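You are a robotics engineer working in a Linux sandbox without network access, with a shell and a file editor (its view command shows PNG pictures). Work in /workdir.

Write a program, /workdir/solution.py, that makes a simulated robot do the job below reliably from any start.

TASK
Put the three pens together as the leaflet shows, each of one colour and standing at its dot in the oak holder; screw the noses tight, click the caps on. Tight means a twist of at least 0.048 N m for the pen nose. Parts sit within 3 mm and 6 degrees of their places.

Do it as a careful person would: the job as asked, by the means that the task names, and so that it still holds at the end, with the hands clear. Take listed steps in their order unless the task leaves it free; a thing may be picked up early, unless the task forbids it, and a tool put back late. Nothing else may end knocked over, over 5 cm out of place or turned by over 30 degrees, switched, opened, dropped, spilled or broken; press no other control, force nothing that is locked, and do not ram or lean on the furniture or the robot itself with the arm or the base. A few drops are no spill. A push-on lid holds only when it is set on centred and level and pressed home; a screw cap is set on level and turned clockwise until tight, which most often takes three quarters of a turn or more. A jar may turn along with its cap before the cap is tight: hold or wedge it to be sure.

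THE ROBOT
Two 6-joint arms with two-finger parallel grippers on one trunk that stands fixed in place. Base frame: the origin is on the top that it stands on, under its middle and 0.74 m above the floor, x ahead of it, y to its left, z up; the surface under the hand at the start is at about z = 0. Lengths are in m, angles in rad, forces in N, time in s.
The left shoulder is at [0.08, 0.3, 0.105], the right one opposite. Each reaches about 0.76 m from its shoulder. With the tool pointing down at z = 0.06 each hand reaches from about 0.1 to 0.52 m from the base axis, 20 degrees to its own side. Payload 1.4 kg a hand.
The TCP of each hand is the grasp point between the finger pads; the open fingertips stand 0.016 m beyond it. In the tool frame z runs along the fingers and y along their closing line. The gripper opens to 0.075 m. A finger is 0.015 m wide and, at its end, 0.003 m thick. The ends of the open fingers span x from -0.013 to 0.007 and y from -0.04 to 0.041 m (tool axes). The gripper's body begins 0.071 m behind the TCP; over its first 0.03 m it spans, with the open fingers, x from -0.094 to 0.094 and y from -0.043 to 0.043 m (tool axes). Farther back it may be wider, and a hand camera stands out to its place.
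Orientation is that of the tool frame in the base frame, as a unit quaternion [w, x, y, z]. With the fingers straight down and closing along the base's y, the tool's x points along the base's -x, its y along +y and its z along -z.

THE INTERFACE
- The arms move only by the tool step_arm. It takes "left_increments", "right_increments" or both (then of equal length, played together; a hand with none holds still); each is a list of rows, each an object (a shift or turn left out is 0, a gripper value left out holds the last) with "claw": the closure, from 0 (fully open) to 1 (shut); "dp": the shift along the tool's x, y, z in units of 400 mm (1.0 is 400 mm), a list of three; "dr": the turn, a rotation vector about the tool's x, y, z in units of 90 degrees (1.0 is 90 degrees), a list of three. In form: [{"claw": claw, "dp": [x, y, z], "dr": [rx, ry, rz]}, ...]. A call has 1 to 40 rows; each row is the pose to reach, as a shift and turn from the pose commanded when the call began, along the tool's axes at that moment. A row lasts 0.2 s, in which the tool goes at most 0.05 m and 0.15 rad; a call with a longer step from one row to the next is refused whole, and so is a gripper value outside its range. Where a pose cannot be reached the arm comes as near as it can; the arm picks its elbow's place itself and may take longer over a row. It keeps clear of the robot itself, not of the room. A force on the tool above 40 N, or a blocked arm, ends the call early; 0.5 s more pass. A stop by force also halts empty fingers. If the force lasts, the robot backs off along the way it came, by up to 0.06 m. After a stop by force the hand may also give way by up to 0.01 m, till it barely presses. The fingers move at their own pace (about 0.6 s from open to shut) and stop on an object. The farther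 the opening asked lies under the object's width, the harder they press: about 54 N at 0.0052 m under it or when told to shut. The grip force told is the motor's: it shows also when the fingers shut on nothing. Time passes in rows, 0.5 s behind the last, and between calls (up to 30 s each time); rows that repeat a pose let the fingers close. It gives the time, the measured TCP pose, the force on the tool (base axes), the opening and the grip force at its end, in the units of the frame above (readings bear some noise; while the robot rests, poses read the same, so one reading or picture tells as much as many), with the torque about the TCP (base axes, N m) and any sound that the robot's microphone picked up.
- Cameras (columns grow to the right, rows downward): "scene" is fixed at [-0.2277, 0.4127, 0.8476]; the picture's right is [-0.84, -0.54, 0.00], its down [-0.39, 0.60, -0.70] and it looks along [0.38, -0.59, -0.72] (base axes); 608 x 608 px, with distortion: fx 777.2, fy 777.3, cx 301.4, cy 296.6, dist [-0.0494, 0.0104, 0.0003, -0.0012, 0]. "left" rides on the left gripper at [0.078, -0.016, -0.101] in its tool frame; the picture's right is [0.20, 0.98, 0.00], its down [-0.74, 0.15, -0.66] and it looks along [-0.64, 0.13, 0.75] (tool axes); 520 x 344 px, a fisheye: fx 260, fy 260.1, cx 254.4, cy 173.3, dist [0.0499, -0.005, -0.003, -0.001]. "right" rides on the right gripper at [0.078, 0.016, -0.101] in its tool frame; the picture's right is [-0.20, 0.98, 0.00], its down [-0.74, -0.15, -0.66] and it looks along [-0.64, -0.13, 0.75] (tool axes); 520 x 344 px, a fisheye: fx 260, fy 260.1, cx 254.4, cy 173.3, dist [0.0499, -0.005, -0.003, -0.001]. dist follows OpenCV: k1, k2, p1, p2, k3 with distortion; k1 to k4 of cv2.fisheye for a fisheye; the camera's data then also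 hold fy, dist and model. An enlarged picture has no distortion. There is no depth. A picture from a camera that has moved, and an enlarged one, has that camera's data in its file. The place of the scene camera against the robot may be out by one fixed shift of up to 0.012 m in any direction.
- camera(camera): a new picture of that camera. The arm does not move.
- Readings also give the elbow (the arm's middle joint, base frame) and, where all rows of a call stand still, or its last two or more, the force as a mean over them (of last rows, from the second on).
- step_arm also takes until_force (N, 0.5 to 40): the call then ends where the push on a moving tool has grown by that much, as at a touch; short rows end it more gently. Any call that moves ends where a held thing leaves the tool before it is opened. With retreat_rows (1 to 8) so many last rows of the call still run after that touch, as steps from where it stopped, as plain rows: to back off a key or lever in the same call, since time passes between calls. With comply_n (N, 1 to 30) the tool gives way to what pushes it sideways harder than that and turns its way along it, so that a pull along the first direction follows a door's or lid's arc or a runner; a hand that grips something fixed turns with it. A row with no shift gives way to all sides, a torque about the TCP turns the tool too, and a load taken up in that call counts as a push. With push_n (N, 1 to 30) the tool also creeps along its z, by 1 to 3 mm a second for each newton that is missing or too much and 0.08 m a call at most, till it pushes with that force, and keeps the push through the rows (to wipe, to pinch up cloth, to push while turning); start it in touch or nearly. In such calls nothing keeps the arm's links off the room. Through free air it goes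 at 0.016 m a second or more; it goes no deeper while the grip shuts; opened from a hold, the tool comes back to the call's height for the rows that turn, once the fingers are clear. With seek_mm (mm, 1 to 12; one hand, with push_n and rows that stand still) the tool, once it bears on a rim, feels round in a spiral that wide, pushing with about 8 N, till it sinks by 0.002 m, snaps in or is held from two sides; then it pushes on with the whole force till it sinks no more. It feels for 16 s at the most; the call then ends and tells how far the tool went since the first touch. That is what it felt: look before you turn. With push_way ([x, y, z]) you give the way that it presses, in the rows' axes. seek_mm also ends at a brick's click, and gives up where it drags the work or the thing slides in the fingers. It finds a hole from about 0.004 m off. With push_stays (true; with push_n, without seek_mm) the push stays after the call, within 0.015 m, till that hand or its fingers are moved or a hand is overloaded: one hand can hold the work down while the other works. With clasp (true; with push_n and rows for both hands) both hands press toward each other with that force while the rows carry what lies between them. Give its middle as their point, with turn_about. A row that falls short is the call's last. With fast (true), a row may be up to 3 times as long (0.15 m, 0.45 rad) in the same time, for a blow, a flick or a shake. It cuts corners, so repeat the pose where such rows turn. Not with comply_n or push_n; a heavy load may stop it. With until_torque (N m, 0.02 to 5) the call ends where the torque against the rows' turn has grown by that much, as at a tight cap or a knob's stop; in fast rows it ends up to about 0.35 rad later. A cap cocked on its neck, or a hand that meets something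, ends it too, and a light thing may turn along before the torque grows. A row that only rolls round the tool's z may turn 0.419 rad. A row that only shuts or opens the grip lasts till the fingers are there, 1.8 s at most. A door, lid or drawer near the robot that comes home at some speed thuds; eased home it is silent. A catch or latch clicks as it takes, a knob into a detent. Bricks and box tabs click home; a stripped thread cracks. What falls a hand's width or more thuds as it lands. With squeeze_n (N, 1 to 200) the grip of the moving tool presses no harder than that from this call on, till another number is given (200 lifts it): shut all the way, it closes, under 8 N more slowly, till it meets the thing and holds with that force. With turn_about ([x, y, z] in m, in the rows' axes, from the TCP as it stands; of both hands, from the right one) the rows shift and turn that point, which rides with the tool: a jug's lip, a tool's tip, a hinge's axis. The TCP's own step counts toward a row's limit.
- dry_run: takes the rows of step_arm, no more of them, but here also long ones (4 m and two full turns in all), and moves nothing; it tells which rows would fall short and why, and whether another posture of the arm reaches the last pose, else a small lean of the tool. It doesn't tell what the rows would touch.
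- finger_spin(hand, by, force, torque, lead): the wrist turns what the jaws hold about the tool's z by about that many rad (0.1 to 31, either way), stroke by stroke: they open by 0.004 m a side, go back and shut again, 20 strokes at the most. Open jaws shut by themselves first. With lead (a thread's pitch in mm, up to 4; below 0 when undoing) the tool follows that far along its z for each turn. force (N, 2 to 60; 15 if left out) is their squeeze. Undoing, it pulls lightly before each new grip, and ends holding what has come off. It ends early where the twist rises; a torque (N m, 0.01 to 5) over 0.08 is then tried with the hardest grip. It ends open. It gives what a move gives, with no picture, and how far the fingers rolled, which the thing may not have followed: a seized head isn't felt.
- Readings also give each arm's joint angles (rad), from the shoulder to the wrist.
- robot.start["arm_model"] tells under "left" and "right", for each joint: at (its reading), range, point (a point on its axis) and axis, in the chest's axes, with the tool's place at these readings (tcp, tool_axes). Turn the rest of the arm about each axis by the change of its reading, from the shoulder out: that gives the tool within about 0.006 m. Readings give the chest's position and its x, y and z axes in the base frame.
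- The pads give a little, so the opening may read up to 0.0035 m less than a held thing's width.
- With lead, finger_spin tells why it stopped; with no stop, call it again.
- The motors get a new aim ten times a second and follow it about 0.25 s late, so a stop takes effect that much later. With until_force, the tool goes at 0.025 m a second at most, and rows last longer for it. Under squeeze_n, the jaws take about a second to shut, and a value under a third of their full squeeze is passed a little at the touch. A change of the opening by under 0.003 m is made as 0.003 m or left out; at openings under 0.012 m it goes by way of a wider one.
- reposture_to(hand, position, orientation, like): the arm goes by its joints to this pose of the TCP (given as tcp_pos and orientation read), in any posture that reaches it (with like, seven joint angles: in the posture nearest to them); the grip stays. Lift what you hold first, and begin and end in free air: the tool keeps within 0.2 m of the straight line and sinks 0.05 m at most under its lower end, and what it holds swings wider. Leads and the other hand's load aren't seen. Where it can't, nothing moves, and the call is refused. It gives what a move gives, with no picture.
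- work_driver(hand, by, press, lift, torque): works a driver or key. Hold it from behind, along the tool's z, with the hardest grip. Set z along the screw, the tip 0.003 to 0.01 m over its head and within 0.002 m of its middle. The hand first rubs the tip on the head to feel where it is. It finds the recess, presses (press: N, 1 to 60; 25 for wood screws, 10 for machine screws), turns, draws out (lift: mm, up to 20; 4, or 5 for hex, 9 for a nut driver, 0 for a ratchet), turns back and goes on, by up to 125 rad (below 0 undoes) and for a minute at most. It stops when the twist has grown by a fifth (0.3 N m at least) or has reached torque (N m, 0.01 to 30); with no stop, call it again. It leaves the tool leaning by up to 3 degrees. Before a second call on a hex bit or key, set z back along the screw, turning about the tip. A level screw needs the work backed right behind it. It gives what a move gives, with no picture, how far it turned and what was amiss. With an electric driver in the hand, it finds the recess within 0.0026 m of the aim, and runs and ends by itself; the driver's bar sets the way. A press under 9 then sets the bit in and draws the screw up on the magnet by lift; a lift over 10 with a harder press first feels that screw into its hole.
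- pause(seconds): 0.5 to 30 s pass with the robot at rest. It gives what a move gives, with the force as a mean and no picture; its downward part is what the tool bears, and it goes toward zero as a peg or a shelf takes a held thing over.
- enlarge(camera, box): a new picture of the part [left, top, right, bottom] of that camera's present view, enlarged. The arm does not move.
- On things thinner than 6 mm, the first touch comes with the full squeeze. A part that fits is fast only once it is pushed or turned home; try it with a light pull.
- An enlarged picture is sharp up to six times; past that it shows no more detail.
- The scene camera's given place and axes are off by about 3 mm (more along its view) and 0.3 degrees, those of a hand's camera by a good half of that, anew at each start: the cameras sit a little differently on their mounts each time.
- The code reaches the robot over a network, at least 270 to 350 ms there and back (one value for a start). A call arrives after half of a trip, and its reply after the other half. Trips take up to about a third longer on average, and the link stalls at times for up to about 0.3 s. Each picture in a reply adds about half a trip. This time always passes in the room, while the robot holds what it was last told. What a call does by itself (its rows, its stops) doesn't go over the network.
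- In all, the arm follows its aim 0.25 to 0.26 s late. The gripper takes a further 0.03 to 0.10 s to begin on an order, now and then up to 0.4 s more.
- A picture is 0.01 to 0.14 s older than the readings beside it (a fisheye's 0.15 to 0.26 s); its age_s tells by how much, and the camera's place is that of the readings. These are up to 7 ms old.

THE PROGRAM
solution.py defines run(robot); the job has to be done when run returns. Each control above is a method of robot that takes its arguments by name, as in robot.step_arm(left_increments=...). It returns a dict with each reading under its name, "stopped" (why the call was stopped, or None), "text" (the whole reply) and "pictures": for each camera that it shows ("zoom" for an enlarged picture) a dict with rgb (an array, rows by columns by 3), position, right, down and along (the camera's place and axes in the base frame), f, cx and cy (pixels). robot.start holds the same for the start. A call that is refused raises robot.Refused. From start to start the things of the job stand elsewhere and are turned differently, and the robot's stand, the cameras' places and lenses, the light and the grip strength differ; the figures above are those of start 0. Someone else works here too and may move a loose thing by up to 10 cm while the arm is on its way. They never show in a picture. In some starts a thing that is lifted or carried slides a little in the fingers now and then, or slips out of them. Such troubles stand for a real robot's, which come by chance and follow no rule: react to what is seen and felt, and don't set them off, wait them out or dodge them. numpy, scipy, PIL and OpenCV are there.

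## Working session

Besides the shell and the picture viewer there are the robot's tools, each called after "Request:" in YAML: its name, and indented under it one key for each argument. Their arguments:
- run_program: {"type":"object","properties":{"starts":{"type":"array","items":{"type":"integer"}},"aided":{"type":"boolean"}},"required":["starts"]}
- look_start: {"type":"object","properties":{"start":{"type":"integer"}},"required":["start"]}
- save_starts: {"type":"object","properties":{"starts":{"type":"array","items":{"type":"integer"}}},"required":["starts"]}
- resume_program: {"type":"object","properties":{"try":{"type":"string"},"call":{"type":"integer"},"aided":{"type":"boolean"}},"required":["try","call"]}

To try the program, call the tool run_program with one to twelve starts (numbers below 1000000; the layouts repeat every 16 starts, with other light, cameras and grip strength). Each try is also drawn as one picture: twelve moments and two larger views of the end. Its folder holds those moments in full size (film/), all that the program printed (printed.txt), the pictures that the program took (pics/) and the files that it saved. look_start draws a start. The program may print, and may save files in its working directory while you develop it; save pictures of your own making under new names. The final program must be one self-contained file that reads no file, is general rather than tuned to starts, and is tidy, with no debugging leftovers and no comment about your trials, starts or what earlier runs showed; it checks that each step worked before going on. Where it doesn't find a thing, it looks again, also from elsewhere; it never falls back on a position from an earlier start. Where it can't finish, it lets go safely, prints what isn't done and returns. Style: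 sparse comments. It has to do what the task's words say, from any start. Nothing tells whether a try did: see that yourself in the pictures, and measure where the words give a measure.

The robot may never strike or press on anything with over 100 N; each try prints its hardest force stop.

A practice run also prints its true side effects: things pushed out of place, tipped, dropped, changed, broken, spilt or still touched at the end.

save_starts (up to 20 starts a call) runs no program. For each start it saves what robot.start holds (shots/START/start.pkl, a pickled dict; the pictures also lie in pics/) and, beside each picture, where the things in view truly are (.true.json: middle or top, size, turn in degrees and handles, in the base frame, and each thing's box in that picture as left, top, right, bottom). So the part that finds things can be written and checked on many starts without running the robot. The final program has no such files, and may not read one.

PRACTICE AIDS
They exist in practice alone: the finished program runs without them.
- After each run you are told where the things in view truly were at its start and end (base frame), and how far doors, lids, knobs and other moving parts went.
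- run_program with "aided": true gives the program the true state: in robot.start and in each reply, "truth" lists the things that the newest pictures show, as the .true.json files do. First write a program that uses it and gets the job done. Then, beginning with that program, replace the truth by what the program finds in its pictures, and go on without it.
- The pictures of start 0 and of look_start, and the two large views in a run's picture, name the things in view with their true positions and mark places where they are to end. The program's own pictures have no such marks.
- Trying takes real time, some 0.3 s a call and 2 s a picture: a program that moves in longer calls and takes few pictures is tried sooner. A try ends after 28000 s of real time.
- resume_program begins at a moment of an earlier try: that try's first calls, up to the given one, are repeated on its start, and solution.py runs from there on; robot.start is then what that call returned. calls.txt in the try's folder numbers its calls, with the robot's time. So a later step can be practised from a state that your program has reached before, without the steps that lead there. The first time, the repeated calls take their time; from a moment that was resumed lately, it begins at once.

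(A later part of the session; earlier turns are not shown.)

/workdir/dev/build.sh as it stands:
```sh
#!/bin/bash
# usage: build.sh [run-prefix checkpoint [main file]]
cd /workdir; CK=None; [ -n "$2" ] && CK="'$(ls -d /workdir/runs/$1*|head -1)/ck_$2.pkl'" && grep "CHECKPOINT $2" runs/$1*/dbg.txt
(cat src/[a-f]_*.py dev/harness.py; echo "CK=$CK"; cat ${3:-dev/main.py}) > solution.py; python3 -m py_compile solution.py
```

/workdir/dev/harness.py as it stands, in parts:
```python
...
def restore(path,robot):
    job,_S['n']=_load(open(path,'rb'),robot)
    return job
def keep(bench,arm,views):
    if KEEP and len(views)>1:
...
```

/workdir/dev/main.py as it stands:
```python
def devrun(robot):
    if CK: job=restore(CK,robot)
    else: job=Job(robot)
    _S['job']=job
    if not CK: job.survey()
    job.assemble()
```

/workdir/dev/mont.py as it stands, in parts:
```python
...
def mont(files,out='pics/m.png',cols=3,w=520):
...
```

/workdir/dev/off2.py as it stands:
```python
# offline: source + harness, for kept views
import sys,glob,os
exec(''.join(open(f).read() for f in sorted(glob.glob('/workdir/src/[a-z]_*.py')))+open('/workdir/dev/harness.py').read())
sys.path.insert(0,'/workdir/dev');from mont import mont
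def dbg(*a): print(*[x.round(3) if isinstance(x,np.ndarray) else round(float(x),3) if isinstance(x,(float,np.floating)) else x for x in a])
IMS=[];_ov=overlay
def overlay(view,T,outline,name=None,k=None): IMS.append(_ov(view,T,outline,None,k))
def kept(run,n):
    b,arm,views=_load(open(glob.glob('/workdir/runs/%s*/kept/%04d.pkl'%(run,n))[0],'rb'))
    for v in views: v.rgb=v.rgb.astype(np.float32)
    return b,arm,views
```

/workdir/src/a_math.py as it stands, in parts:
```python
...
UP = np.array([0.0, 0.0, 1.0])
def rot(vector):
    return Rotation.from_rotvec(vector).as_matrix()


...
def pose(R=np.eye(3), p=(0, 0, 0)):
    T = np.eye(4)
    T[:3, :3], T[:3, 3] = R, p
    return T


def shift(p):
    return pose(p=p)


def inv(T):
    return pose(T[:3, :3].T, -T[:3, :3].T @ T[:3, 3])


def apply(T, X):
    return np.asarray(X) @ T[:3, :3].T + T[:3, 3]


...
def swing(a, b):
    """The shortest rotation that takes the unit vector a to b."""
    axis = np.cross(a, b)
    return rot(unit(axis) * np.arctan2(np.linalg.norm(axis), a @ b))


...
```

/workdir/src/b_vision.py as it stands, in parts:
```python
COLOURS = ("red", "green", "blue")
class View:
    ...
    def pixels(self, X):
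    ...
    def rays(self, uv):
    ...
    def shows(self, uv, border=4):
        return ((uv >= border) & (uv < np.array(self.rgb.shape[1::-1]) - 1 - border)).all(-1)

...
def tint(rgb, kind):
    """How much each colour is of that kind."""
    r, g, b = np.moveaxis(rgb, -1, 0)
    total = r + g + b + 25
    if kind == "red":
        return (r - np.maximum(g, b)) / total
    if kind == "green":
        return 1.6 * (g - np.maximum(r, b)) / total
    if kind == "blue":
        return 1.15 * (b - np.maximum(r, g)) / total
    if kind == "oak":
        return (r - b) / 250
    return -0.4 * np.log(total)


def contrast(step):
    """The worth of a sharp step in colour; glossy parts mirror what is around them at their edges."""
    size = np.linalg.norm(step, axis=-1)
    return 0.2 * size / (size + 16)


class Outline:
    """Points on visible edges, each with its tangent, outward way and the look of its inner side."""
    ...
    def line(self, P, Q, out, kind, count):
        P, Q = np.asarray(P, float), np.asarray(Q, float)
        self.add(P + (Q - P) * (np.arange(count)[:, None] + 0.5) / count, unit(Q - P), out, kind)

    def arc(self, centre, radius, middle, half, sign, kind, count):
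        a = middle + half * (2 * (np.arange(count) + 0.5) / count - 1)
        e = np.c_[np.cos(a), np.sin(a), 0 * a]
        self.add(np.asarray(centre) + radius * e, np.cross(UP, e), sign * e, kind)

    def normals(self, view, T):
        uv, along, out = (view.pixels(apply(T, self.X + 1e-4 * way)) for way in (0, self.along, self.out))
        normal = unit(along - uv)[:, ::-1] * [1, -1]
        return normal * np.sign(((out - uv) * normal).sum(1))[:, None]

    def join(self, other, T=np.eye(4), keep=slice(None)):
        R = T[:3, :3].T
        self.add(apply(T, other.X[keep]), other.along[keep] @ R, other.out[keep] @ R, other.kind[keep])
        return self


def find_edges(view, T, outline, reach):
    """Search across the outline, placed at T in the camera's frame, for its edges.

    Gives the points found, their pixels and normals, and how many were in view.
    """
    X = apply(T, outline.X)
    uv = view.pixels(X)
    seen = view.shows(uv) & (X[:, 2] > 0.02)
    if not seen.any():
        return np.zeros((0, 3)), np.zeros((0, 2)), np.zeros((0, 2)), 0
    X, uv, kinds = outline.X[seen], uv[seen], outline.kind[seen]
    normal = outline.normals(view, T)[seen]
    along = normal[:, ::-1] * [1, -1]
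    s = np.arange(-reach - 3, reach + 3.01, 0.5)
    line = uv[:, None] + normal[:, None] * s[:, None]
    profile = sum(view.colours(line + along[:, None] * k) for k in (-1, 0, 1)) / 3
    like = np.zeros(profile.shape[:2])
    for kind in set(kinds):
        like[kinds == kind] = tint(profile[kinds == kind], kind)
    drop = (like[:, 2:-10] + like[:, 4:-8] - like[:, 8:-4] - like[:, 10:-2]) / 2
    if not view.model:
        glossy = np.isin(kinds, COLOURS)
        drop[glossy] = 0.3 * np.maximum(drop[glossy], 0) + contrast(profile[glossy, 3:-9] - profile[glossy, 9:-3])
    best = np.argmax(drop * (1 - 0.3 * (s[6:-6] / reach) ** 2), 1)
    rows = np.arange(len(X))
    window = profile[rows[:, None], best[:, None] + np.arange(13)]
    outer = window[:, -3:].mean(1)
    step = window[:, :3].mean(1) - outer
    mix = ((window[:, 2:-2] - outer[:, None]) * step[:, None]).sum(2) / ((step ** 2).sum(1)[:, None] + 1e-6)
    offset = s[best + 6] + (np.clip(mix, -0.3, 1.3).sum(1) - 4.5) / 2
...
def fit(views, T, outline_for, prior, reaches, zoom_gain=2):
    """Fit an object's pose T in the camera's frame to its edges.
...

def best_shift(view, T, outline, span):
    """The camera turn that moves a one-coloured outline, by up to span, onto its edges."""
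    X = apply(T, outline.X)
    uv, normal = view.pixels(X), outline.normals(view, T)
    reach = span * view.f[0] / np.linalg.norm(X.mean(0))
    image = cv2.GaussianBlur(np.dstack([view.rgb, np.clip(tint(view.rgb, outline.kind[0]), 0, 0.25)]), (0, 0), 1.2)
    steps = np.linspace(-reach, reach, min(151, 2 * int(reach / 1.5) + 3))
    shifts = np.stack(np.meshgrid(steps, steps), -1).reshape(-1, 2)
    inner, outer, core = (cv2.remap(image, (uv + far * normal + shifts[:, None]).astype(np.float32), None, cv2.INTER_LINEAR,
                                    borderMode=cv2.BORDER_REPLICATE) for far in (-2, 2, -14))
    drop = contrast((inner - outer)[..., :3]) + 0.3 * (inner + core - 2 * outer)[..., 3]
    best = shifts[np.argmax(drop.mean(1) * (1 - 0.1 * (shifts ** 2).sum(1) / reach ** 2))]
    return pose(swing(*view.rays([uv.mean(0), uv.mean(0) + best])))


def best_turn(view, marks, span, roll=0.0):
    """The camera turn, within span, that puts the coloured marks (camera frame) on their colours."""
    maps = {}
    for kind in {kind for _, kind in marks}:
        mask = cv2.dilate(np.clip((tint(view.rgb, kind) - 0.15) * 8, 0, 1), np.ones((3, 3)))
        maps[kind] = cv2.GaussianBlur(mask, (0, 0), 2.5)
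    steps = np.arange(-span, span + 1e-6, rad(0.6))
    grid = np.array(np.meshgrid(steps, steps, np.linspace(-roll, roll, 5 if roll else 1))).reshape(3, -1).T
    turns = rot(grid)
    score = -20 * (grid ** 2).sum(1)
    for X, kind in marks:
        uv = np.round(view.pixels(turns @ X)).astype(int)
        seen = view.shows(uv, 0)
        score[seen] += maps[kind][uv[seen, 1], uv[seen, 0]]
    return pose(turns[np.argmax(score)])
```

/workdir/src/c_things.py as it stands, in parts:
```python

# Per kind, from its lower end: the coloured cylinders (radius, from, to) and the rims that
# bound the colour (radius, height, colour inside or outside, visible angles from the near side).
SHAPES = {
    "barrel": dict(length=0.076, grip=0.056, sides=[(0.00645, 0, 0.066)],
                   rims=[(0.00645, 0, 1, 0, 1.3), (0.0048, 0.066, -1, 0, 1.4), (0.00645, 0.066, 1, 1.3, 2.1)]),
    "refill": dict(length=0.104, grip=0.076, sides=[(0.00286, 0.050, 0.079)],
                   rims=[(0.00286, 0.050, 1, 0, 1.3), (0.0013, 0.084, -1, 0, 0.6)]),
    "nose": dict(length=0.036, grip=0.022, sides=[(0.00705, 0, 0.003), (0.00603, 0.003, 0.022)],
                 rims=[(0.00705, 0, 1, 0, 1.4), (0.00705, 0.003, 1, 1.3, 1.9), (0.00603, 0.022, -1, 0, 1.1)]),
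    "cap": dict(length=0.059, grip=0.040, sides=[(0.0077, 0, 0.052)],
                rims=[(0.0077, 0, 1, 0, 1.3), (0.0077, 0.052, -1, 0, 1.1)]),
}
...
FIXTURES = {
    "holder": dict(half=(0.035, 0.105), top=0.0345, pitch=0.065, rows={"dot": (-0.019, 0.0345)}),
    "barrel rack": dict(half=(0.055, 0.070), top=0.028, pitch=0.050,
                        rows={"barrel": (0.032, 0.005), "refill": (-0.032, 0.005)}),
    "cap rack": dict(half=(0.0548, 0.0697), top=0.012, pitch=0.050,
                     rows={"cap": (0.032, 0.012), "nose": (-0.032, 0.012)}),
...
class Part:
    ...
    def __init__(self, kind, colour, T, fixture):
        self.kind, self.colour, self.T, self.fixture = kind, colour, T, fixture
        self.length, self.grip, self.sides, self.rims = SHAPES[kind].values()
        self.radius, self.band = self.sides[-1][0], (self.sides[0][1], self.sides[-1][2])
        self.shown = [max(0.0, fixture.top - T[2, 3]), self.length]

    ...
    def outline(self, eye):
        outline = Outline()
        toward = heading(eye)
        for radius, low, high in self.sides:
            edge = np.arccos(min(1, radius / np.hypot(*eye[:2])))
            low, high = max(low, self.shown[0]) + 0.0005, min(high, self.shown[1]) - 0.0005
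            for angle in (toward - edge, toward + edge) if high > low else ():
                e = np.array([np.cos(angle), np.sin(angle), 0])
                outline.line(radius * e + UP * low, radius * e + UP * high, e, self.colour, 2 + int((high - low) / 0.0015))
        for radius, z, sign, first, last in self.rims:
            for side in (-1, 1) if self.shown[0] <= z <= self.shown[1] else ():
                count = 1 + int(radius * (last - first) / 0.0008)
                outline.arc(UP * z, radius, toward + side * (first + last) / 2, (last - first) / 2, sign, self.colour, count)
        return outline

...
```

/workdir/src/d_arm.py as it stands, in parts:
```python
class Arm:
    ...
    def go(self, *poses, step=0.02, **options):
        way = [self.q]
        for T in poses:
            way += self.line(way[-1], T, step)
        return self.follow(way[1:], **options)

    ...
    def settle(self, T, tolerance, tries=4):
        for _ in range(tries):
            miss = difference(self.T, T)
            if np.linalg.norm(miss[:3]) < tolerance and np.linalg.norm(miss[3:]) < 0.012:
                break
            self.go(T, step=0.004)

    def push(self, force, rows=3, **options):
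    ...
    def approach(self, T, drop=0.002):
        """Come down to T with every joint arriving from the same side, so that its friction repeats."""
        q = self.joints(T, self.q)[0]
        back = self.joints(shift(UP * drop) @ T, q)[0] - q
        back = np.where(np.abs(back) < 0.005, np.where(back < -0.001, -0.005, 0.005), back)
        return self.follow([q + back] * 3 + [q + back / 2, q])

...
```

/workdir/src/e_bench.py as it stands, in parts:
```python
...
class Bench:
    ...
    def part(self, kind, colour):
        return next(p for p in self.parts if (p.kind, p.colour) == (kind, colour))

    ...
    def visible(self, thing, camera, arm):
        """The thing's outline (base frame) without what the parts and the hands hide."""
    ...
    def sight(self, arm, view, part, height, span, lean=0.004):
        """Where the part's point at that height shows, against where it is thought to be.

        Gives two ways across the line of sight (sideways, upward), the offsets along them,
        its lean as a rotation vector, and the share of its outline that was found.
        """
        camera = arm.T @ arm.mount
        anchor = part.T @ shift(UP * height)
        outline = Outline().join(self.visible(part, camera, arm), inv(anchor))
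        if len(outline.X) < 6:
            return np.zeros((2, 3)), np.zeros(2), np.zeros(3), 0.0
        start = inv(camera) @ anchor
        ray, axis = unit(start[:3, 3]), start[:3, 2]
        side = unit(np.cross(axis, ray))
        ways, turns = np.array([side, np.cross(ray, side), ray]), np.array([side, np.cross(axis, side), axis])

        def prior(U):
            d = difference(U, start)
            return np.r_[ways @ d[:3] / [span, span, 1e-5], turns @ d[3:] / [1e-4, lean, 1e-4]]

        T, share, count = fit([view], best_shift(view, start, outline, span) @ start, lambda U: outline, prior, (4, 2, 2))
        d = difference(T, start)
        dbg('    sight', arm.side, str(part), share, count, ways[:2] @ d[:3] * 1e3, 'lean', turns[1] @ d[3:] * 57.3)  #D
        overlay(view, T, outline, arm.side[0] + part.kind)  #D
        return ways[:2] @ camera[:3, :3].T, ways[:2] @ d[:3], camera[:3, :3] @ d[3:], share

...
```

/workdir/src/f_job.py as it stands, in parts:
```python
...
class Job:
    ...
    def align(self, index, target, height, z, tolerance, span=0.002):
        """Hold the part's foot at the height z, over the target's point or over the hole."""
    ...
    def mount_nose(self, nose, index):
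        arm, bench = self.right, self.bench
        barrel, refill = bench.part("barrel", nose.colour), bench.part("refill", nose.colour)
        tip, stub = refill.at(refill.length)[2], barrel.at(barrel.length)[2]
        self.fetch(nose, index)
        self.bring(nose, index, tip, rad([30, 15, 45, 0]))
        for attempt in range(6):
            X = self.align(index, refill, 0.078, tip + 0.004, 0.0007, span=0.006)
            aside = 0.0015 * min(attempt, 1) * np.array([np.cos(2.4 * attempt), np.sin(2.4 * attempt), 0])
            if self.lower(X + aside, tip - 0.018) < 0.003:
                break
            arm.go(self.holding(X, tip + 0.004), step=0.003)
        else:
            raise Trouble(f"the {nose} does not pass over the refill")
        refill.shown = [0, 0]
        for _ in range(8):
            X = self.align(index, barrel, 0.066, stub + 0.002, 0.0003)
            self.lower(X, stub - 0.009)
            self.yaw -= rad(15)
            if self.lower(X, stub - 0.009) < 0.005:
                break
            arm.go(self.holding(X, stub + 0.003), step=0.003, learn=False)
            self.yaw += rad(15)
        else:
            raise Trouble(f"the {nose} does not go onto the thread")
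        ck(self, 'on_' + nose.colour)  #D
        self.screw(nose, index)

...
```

View /workdir/pics/m.png

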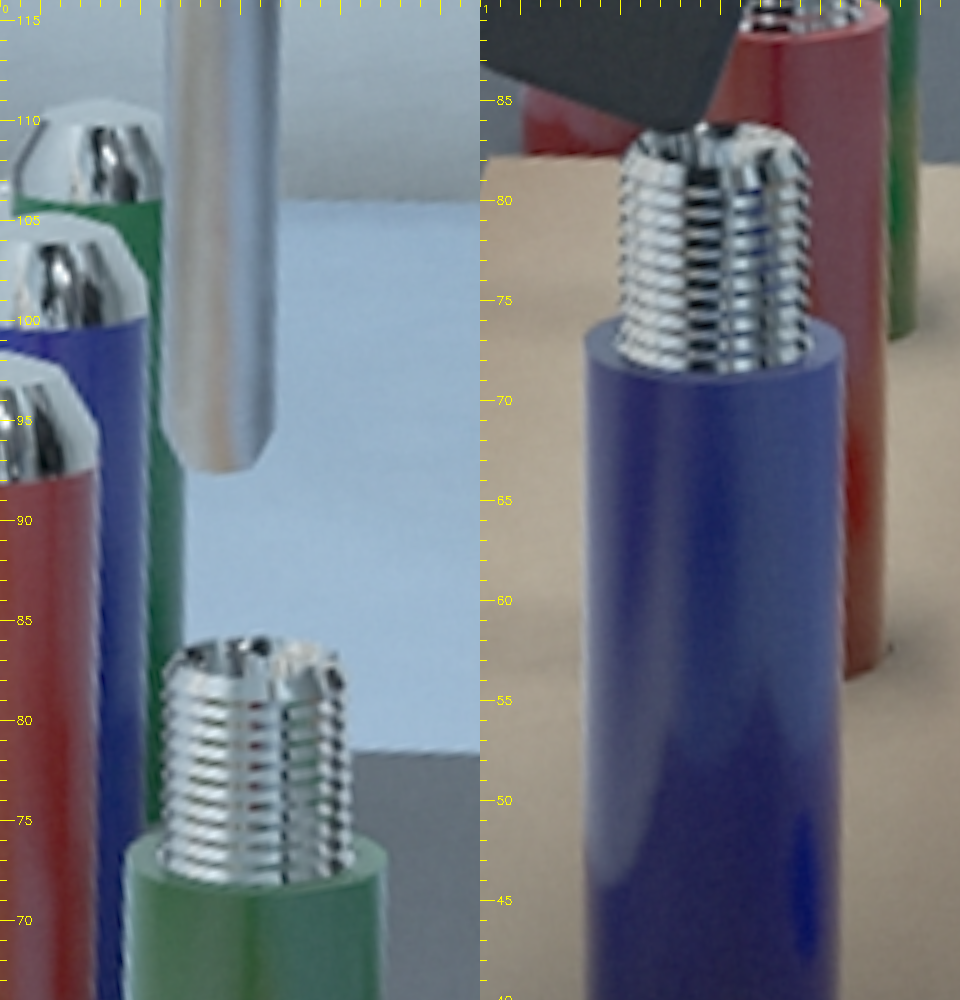

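```bash
cd /workdir && python3 - <<'E'
import re
def sub(f,a,b,c=1):
    s=open(f).read();assert a in s,(f,a);open(f,'w').write(s.replace(a,b) if c==0 else s.replace(a,b,c))
f='src/b_vision.py'
sub(f,"    seen = view.shows(uv) & (X[:, 2] > 0.02)\n","    seen = view.shows(uv) & (X[:, 2] > 0.02) & ((outline.kind != \"steel\") | (not view.model))\n")
sub(f,"glossy = np.isin(kinds, COLOURS)","glossy = np.isin(kinds, (*COLOURS, \"steel\"))")
sub(f,'''    return -0.4 * np.log(total)''','''    return -0.4 * np.log(total) * (kind == "dark")''')
s=open(f).read()
old=s[s.index('def best_shift'):s.index('def best_turn')]
new='''def best_place(view, starts, outline, colour, span):
    """Of the poses, each moved across the picture by up to span, the one that puts a part's outline on its edges."""
    image = cv2.GaussianBlur(np.dstack([view.rgb, np.clip(tint(view.rgb, colour), 0, 0.25)]), (0, 0), 1.2)
    reach = span * view.f[0] / np.linalg.norm(starts[0][:3, 3])
    steps = np.linspace(-reach, reach, min(101, 2 * int(reach / 1.5) + 3))
    shifts = np.stack(np.meshgrid(steps, steps), -1).reshape(-1, 2)
    found = []
    for rank, T in enumerate(starts):
        uv, normal = view.pixels(apply(T, outline.X)), outline.normals(view, T)
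        spots = (uv + shifts[:, None]).astype(np.float32)
        inner, outer, core = (cv2.remap(image, spots + (far * normal).astype(np.float32), None, cv2.INTER_LINEAR,
                                        borderMode=cv2.BORDER_REPLICATE) for far in (-2, 2, -10))
        edge = contrast((inner - outer)[..., :3]) + 0.3 * (inner + core - 2 * outer)[..., 3] * (outline.kind == colour)
        weight = np.where(outline.along[:, 2] > 0.95, 1, 2)
        score = edge @ weight * (1 - 0.1 * (shifts ** 2).sum(1) / reach ** 2 - 0.003 * rank)
        turn = swing(*view.rays([uv.mean(0), uv.mean(0) + shifts[np.argmax(score)]]))
        found.append((score.max(), pose(turn) @ T))
    return max(found, key=lambda f: f[0])[1]


'''
open(f,'w').write(s.replace(old,new))
f='src/c_things.py'
sub(f,'''# Per kind, from its lower end: the coloured cylinders (radius, from, to) and the rims that
# bound the colour (radius, height, colour inside or outside, visible angles from the near side).''','''# Per kind, from its lower end: the coloured cylinders (radius, from, to), the rims that bound the colour
# (radius, height, colour inside or outside, visible angles from the near side) and steel contours (radius, height).''')
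sub(f,'''(0.00645, 0.066, 1, 1.3, 2.1)]),''','''(0.00645, 0.066, 1, 1.3, 2.1)], steel=[]),''')
sub(f,'''(0.0013, 0.084, -1, 0, 0.6)]),''','''(0.0013, 0.084, -1, 0, 0.6)],
                   steel=[[(0.0016, 0), (0.0028, 0.002), (0.0028, 0.05)], [(0.00125, 0.085), (0.00125, 0.1)]]),''')
sub(f,'''(0.00603, 0.022, -1, 0, 1.1)]),''','''(0.00603, 0.022, -1, 0, 1.1)], steel=[]),''')
sub(f,'''(0.0077, 0.052, -1, 0, 1.1)]),''','''(0.0077, 0.052, -1, 0, 1.1)], steel=[]),''')
sub(f,"self.length, self.grip, self.sides, self.rims = ","self.length, self.grip, self.sides, self.rims, self.steel = ")
sub(f,'''        for radius, z, sign, first, last in self.rims:
''','''        for contour in self.steel:
            for (r0, z0), (r1, z1) in zip(contour, contour[1:]):
                for side in (-1, 1) if self.shown[0] <= z0 and z1 <= self.shown[1] else ():
                    e = rot(UP * (toward + side * np.pi / 2))[:, 0]
                    outline.line(r0 * e + UP * z0, r1 * e + UP * z1, e, "steel", 3 + int((z1 - z0) / 0.002))
            if contour[0][1] == self.shown[0] == 0 < self.shown[1]:
                outline.arc(UP * 0, contour[0][0], toward, 1.1, 1, "steel", 6)
        for radius, z, sign, first, last in self.rims:
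''')
sub(f,'''top=0.0345, pitch=0.065, rows={"dot": (-0.019, 0.0345)}''','''top=0.034, pitch=0.065, rows={"dot": (-0.019, 0.0342)}''')
f='src/e_bench.py'
sub(f,'''        T, share, count = fit([view], best_shift(view, start, outline, span) @ start, lambda U: outline, prior, (4, 2, 2))
''','''        pivot = shift(UP * (part.grip - height))
        leans = sorted(np.arange(-int(lean / 0.012), int(lean / 0.012) + 1) * 0.012, key=abs)
        starts = [start @ pivot @ pose(rot(turns[1] @ start[:3, :3] * a)) @ inv(pivot) for a in leans]
        T, share, count = fit([view], best_place(view, starts, outline, part.colour, span), lambda U: outline, prior, (4, 2, 2))
''')
sub(f,'''        outline = Outline().join(self.visible(part, camera, arm), inv(anchor))
''','''        outline = self.visible(part, camera, arm)
        outline = Outline().join(outline, inv(anchor), view.shows(view.pixels(apply(inv(camera), outline.X)), 10))
''')
f='src/d_arm.py'
sub(f,"            self.go(T, step=0.004)\n","            self.approach(T)\n")
f='src/f_job.py'
sub(f,"self.align(index, refill, 0.078,","self.align(index, refill, 0.09,")
E
cat > dev/t7.py <<'E'
exec(open('/workdir/dev/off2.py').read())
import time
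for n in (194,196):
    b,arm,views=kept('034',n);t=time.time()
    for p in b.parts: p.steel=SHAPES[p.kind]['steel']
    b.sight(arm,views[1],b.held,0,0.008,0.05 if n==196 else 0.004);print(time.time()-t)
mont(IMS,cols=2,w=600)
E
python3 dev/t7.py
```

```text
    sight right green refill 0.948 55 [0.558 0.546] lean 0.01
0.052932024002075195
    sight left green refill 1.0 53 [1.228 1.195] lean -0.177
0.24066638946533203
```

View /workdir/pics/m.png

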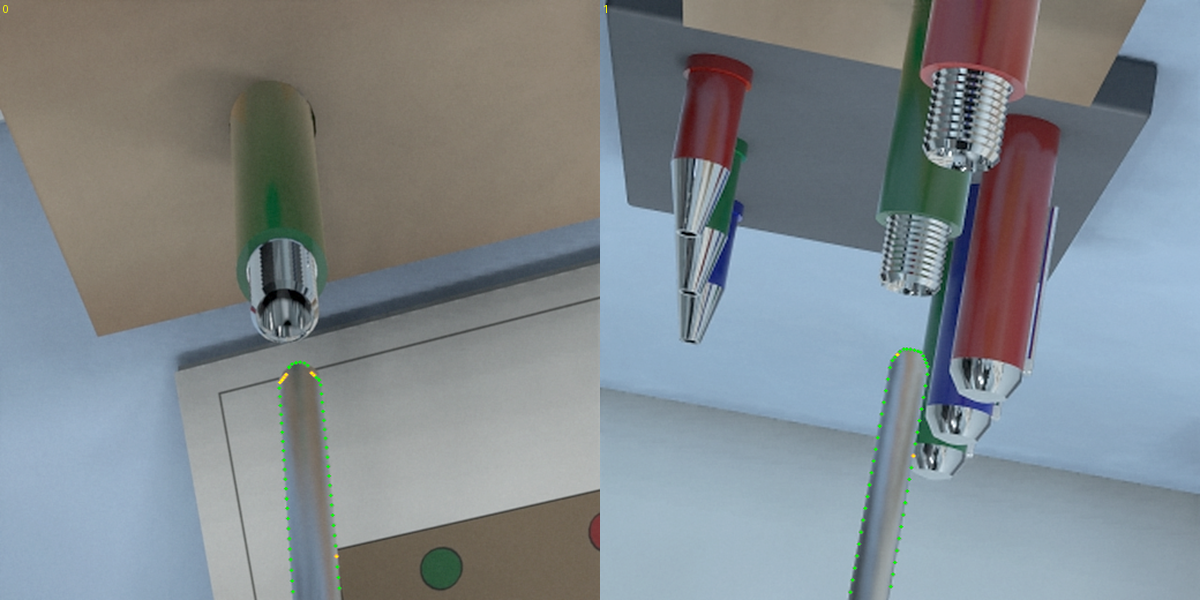

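```bash
cd /workdir && python3 - <<'E'
s=open('dev/harness.py').read()
s=s.replace("""    return job
""","""    refresh(job.bench)
    return job
def refresh(b):
    for f in b.fixtures.values(): f.half,f.top,f.pitch,f.rows=FIXTURES[f.name].values()
    for p in b.parts: vars(p).update(SHAPES[p.kind])
""")
open('dev/harness.py','w').write(s)
s=open('dev/off2.py').read()
s=s.replace("    return b,arm,views","    refresh(b)\n    return b,arm,views")
open('dev/off2.py','w').write(s)
E
dev/build.sh 034 03
```

```text
160|240| CHECKPOINT 03 call 160
```

Request:
resume_program:
  try: "034_start0"
  call: 160
  aided: true

```text
start 0: the program ran to its end; ended at 940 s after 462 calls; force stops 46, the hardest at 50 N; side effects: pn nose green is still touched; picture: runs/035_start0/film.png
truly, at the start (base frame, m): pen barrel middle [0.217, 0.075, 0.043], turned -90.0 degrees; pen refill middle [0.153, 0.025, 0.057], turned -90.0 degrees; pen barrel middle [0.217, 0.025, 0.043], turned -90.0 degrees; pen refill middle [0.153, 0.075, 0.057], turned -90.0 degrees; pen barrel middle [0.217, 0.125, 0.043], turned -90.0 degrees; pen refill middle [0.153, 0.125, 0.057], turned -90.0 degrees; pen nose middle [0.153, -0.445, 0.03], turned -90.0 degrees; pen cap middle [0.218, -0.395, 0.042], turned -90.0 degrees; pen nose middle [0.153, -0.345, 0.03], turned -90.0 degrees; pen cap middle [0.218, -0.345, 0.042], turned -90.0 degrees; pen nose middle [0.153, -0.395, 0.03], turned -90.0 degrees; pen cap middle [0.218, -0.445, 0.042], turned -90.0 degrees; leaflet middle [0.341, -0.048, 0.133], turned -89.0 degrees; magazine file middle [0.475, -0.68, 0.155], turned -92.0 degrees
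truly, at the end (base frame, m): pen barrel middle [0.193, -0.095, 0.044], turned -90.0 degrees; pen refill middle [0.193, -0.096, 0.062], turned -121.0 degrees; pen barrel middle [0.193, -0.16, 0.044], turned -89.0 degrees; pen refill middle [0.193, -0.16, 0.062], turned -166.0 degrees; pen barrel middle [0.192, -0.226, 0.044], turned 158.0 degrees; pen nose middle [0.153, -0.445, 0.03], turned -90.0 degrees; pen cap middle [0.218, -0.395, 0.042], turned -90.0 degrees; pen nose middle [0.153, -0.345, 0.03], turned -90.0 degrees; pen cap middle [0.218, -0.345, 0.042], turned -90.0 degrees; pen nose middle [0.19, -0.228, 0.092], turned -50.0 degrees; pen cap middle [0.218, -0.445, 0.042], turned -90.0 degrees; leaflet middle [0.341, -0.048, 0.133], turned -89.0 degrees
EXC Trouble('the green nose does not come tight')
```

```bash
cd /workdir && grep -v "look \|choice\|travel" runs/035_start0/dbg.txt | cut -c1-170 | tail -120
```

```text
522|781|   <step_arm> ['stops so far: 22, the hardest at 49 N', 'stopped in row 7 (right hand): the force on the tool passed its limit at 47 N (the readings are from afte
523|782|   <reposture_to> ['stops so far: 22, the hardest at 49 N']
523|782| stroke 11 press 5.2 twist -0.1 gain -0.05 depth 0.045
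524|782|       T barrel 192 -226 z6 y158 t2 | refill 191 -226 z10 y-169 t3 | nose 190 -226 z74 y77 t2
525|784|   <step_arm> ['stops so far: 22, the hardest at 49 N']
526|786|   <step_arm> ['stops so far: 22, the hardest at 49 N']
528|788|   <step_arm> ['stops so far: 22, the hardest at 49 N']
529|792|   <step_arm> ['stops so far: 23, the hardest at 49 N', 'stopped in row 15 (right hand): the force on the tool passed its limit at 44 N (the readings are from aft
530|794|   <step_arm> ['stops so far: 24, the hardest at 50 N', 'stopped in row 7 (right hand): the force on the tool passed its limit at 50 N (the readings are from afte
531|795|   <reposture_to> ['stops so far: 24, the hardest at 50 N']
531|795| stroke 12 press 6.6 twist -0.1 gain -0.05 depth 0.045
532|795|       T barrel 192 -226 z6 y158 t2 | refill 191 -227 z10 y-169 t2 | nose 191 -227 z74 y63 t2
533|797|   <step_arm> ['stops so far: 24, the hardest at 50 N']
534|799|   <step_arm> ['stops so far: 24, the hardest at 50 N']
536|801|   <step_arm> ['stops so far: 24, the hardest at 50 N']
537|804|   <step_arm> ['stops so far: 25, the hardest at 50 N', 'stopped in row 14 (right hand): the force on the tool passed its limit at 41 N (the readings are from aft
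538|806|   <step_arm> ['stops so far: 26, the hardest at 50 N', 'stopped in row 6 (right hand): the force on the tool passed its limit at 47 N (the readings are from afte
539|807|   <reposture_to> ['stops so far: 26, the hardest at 50 N']
539|807| stroke 13 press 2.9 twist -0.04 gain 0.01 depth 0.045
540|807|       T barrel 193 -226 z6 y159 t2 | refill 192 -227 z10 y-168 t2 | nose 191 -227 z74 y50 t2
541|810|   <step_arm> ['stops so far: 26, the hardest at 50 N']
542|812|   <step_arm> ['stops so far: 26, the hardest at 50 N']
544|814|   <step_arm> ['stops so far: 26, the hardest at 50 N']
545|816|   <step_arm> ['stops so far: 26, the hardest at 50 N']
546|819|   <step_arm> ['stops so far: 27, the hardest at 50 N', 'stopped in row 14 (right hand): the force on the tool passed its limit at 41 N (the readings are from aft
547|821|   <step_arm> ['stops so far: 28, the hardest at 50 N', 'stopped in row 5 (right hand): the force on the tool passed its limit at 40 N (the readings are from afte
548|822|   <reposture_to> ['stops so far: 28, the hardest at 50 N']
548|822| stroke 14 press 6.6 twist -0.08 gain -0.03 depth 0.045
549|822|       T barrel 192 -226 z6 y158 t2 | refill 191 -227 z10 y-170 t2 | nose 191 -227 z74 y45 t2
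550|824|   <step_arm> ['stops so far: 28, the hardest at 50 N']
551|826|   <step_arm> ['stops so far: 28, the hardest at 50 N']
553|828|   <step_arm> ['stops so far: 28, the hardest at 50 N']
554|832|   <step_arm> ['stops so far: 29, the hardest at 50 N', 'stopped in row 15 (right hand): the force on the tool passed its limit at 41 N (the readings are from aft
555|834|   <step_arm> ['stops so far: 30, the hardest at 50 N', 'stopped in row 5 (right hand): the force on the tool passed its limit at 40 N (the readings are from afte
556|834|   <reposture_to> ['stops so far: 30, the hardest at 50 N']
556|834| stroke 15 press 4.4 twist -0.08 gain -0.03 depth 0.045
557|834|       T barrel 192 -226 z6 y159 t2 | refill 191 -226 z10 y-170 t3 | nose 191 -227 z74 y40 t2
558|837|   <step_arm> ['stops so far: 30, the hardest at 50 N']
559|838|   <step_arm> ['stops so far: 30, the hardest at 50 N']
561|840|   <step_arm> ['stops so far: 30, the hardest at 50 N']
562|844|   <step_arm> ['stops so far: 31, the hardest at 50 N', 'stopped in row 15 (right hand): the force on the tool passed its limit at 42 N (the readings are from aft
563|846|   <step_arm> ['stops so far: 32, the hardest at 50 N', 'stopped in row 7 (right hand): the force on the tool passed its limit at 47 N (the readings are from afte
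564|847|   <reposture_to> ['stops so far: 32, the hardest at 50 N']
564|847| stroke 16 press 7.2 twist -0.07 gain -0.02 depth 0.045
565|847|       T barrel 193 -226 z6 y159 t3 | refill 192 -228 z10 y-170 t3 | nose 192 -228 z74 y29 t3
566|849|   <step_arm> ['stops so far: 32, the hardest at 50 N']
567|851|   <step_arm> ['stops so far: 32, the hardest at 50 N']
569|854|   <step_arm> ['stops so far: 32, the hardest at 50 N']
570|855|   <step_arm> ['stops so far: 32, the hardest at 50 N']
571|859|   <step_arm> ['stops so far: 33, the hardest at 50 N', 'stopped in row 13 (right hand): the force on the tool passed its limit at 44 N (the readings are from aft
572|861|   <step_arm> ['stops so far: 34, the hardest at 50 N', 'stopped in row 6 (right hand): the force on the tool passed its limit at 44 N (the readings are from afte
573|862|   <reposture_to> ['stops so far: 34, the hardest at 50 N']
573|862| stroke 17 press 6.5 twist -0.05 gain 0.0 depth 0.045
574|862|       T barrel 192 -226 z6 y158 t2 | refill 191 -226 z10 y-171 t3 | nose 190 -227 z74 y16 t2
575|864|   <step_arm> ['stops so far: 34, the hardest at 50 N']
576|866|   <step_arm> ['stops so far: 34, the hardest at 50 N']
578|868|   <step_arm> ['stops so far: 34, the hardest at 50 N']
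579|871|   <step_arm> ['stops so far: 35, the hardest at 50 N', 'stopped in row 15 (right hand): the force on the tool passed its limit at 42 N (the readings are from aft
580|873|   <step_arm> ['stops so far: 36, the hardest at 50 N', 'stopped in row 6 (right hand): the force on the tool passed its limit at 40 N (the readings are from afte
581|874|   <reposture_to> ['stops so far: 36, the hardest at 50 N']
581|874| stroke 18 press 4.3 twist -0.05 gain 0.0 depth 0.045
582|874|       T barrel 192 -226 z6 y159 t2 | refill 191 -227 z10 y-169 t3 | nose 190 -227 z74 y6 t2
583|876|   <step_arm> ['stops so far: 36, the hardest at 50 N']
584|878|   <step_arm> ['stops so far: 36, the hardest at 50 N']
586|880|   <step_arm> ['stops so far: 36, the hardest at 50 N']
587|884|   <step_arm> ['stops so far: 37, the hardest at 50 N', 'stopped in row 14 (right hand): the force on the tool passed its limit at 41 N (the readings are from aft
588|886|   <step_arm> ['stops so far: 38, the hardest at 50 N', 'stopped in row 6 (right hand): the force on the tool passed its limit at 49 N (the readings are from afte
589|887|   <reposture_to> ['stops so far: 38, the hardest at 50 N']
589|887| stroke 19 press 5.1 twist -0.12 gain -0.07 depth 0.045
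590|887|       T barrel 192 -226 z6 y159 t3 | refill 191 -227 z10 y-169 t3 | nose 190 -228 z74 y-6 t3
591|889|   <step_arm> ['stops so far: 38, the hardest at 50 N']
592|891|   <step_arm> ['stops so far: 38, the hardest at 50 N']
594|893|   <step_arm> ['stops so far: 38, the hardest at 50 N']
595|897|   <step_arm> ['stops so far: 39, the hardest at 50 N', 'stopped in row 16 (right hand): the force on the tool passed its limit at 42 N (the readings are from aft
596|899|   <step_arm> ['stops so far: 40, the hardest at 50 N', 'stopped in row 6 (right hand): the force on the tool passed its limit at 50 N (the readings are from afte
597|900|   <reposture_to> ['stops so far: 40, the hardest at 50 N']
597|900| stroke 20 press 6.4 twist -0.1 gain -0.05 depth 0.045
598|900|       T barrel 192 -226 z6 y158 t2 | refill 191 -226 z10 y-171 t3 | nose 191 -227 z73 y-17 t2
599|902|   <step_arm> ['stops so far: 40, the hardest at 50 N']
600|904|   <step_arm> ['stops so far: 40, the hardest at 50 N']
602|906|   <step_arm> ['stops so far: 40, the hardest at 50 N']
603|910|   <step_arm> ['stops so far: 41, the hardest at 50 N', 'stopped in row 15 (right hand): the force on the tool passed its limit at 41 N (the readings are from aft
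604|912|   <step_arm> ['stops so far: 42, the hardest at 50 N', 'stopped in row 7 (right hand): the force on the tool passed its limit at 44 N (the readings are from afte
605|913|   <reposture_to> ['stops so far: 42, the hardest at 50 N']
605|913| stroke 21 press 6.6 twist 0.01 gain 0.06 depth 0.045
606|913|       T barrel 192 -226 z6 y157 t2 | refill 191 -226 z10 y-172 t3 | nose 190 -227 z73 y-29 t2
607|915|   <step_arm> ['stops so far: 42, the hardest at 50 N']
608|917|   <step_arm> ['stops so far: 42, the hardest at 50 N']
610|919|   <step_arm> ['stops so far: 42, the hardest at 50 N']
611|923|   <step_arm> ['stops so far: 43, the hardest at 50 N', 'stopped in row 16 (right hand): the force on the tool passed its limit at 42 N (the readings are from aft
612|925|   <step_arm> ['stops so far: 44, the hardest at 50 N', 'stopped in row 7 (right hand): the force on the tool passed its limit at 47 N (the readings are from afte
613|926|   <reposture_to> ['stops so far: 44, the hardest at 50 N']
613|926| stroke 22 press 7.2 twist -0.08 gain -0.03 depth 0.045
614|926|       T barrel 192 -226 z6 y158 t2 | refill 191 -226 z10 y-172 t2 | nose 191 -227 z73 y-42 t2
615|929|   <step_arm> ['stops so far: 44, the hardest at 50 N']
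616|931|   <step_arm> ['stops so far: 44, the hardest at 50 N']
618|933|   <step_arm> ['stops so far: 44, the hardest at 50 N']
619|937|   <step_arm> ['stops so far: 45, the hardest at 50 N', 'stopped in row 15 (right hand): the force on the tool passed its limit at 41 N (the readings are from aft
620|939|   <step_arm> ['stops so far: 46, the hardest at 50 N', 'stopped in row 6 (right hand): the force on the tool passed its limit at 48 N (the readings are from afte
621|940|   <reposture_to> ['stops so far: 46, the hardest at 50 N']
621|940| stroke 23 press 2.8 twist -0.11 gain -0.06 depth 0.045
622|940|       T barrel 192 -226 z6 y158 t3 | refill 191 -227 z10 y-171 t3 | nose 190 -228 z74 y-50 t3
622|940| EXC Traceback (most recent call last):
  File "solution.py", line 1329, in run
    try: devrun(rob)
         ~~~~~~^^^^^
  File "solution.py", line 1342, in devrun
    job.assemble()
    ~~~~~~~~~~~~^^
  File "solution.py", line 1251, in assemble
    {"nose": self.mount_nose, "cap": self.mount_cap}.get(part.kind, self.insert)(part, index)
    ~~~~~~~~~~~~~~~~~~~~~~~~~~~~~~~~~~~~~~~~~~~~~~~~~~~~~~~~~~~~~~~~~~~~~~~~~~~~^^^^^^^^^^^^^
  File "solution.py", line 1164, in mount_nose
    self.screw(nose, index)
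    ~~~~~~~~~~^^^^^^^^^^^^^
  File "solution.py", line 1220, in screw
    raise Trouble(f"the {nose} does not come tight")
<run_path>.Trouble: the green nose does not come tight

622|940| real time 344.357 cpu 20.019
```

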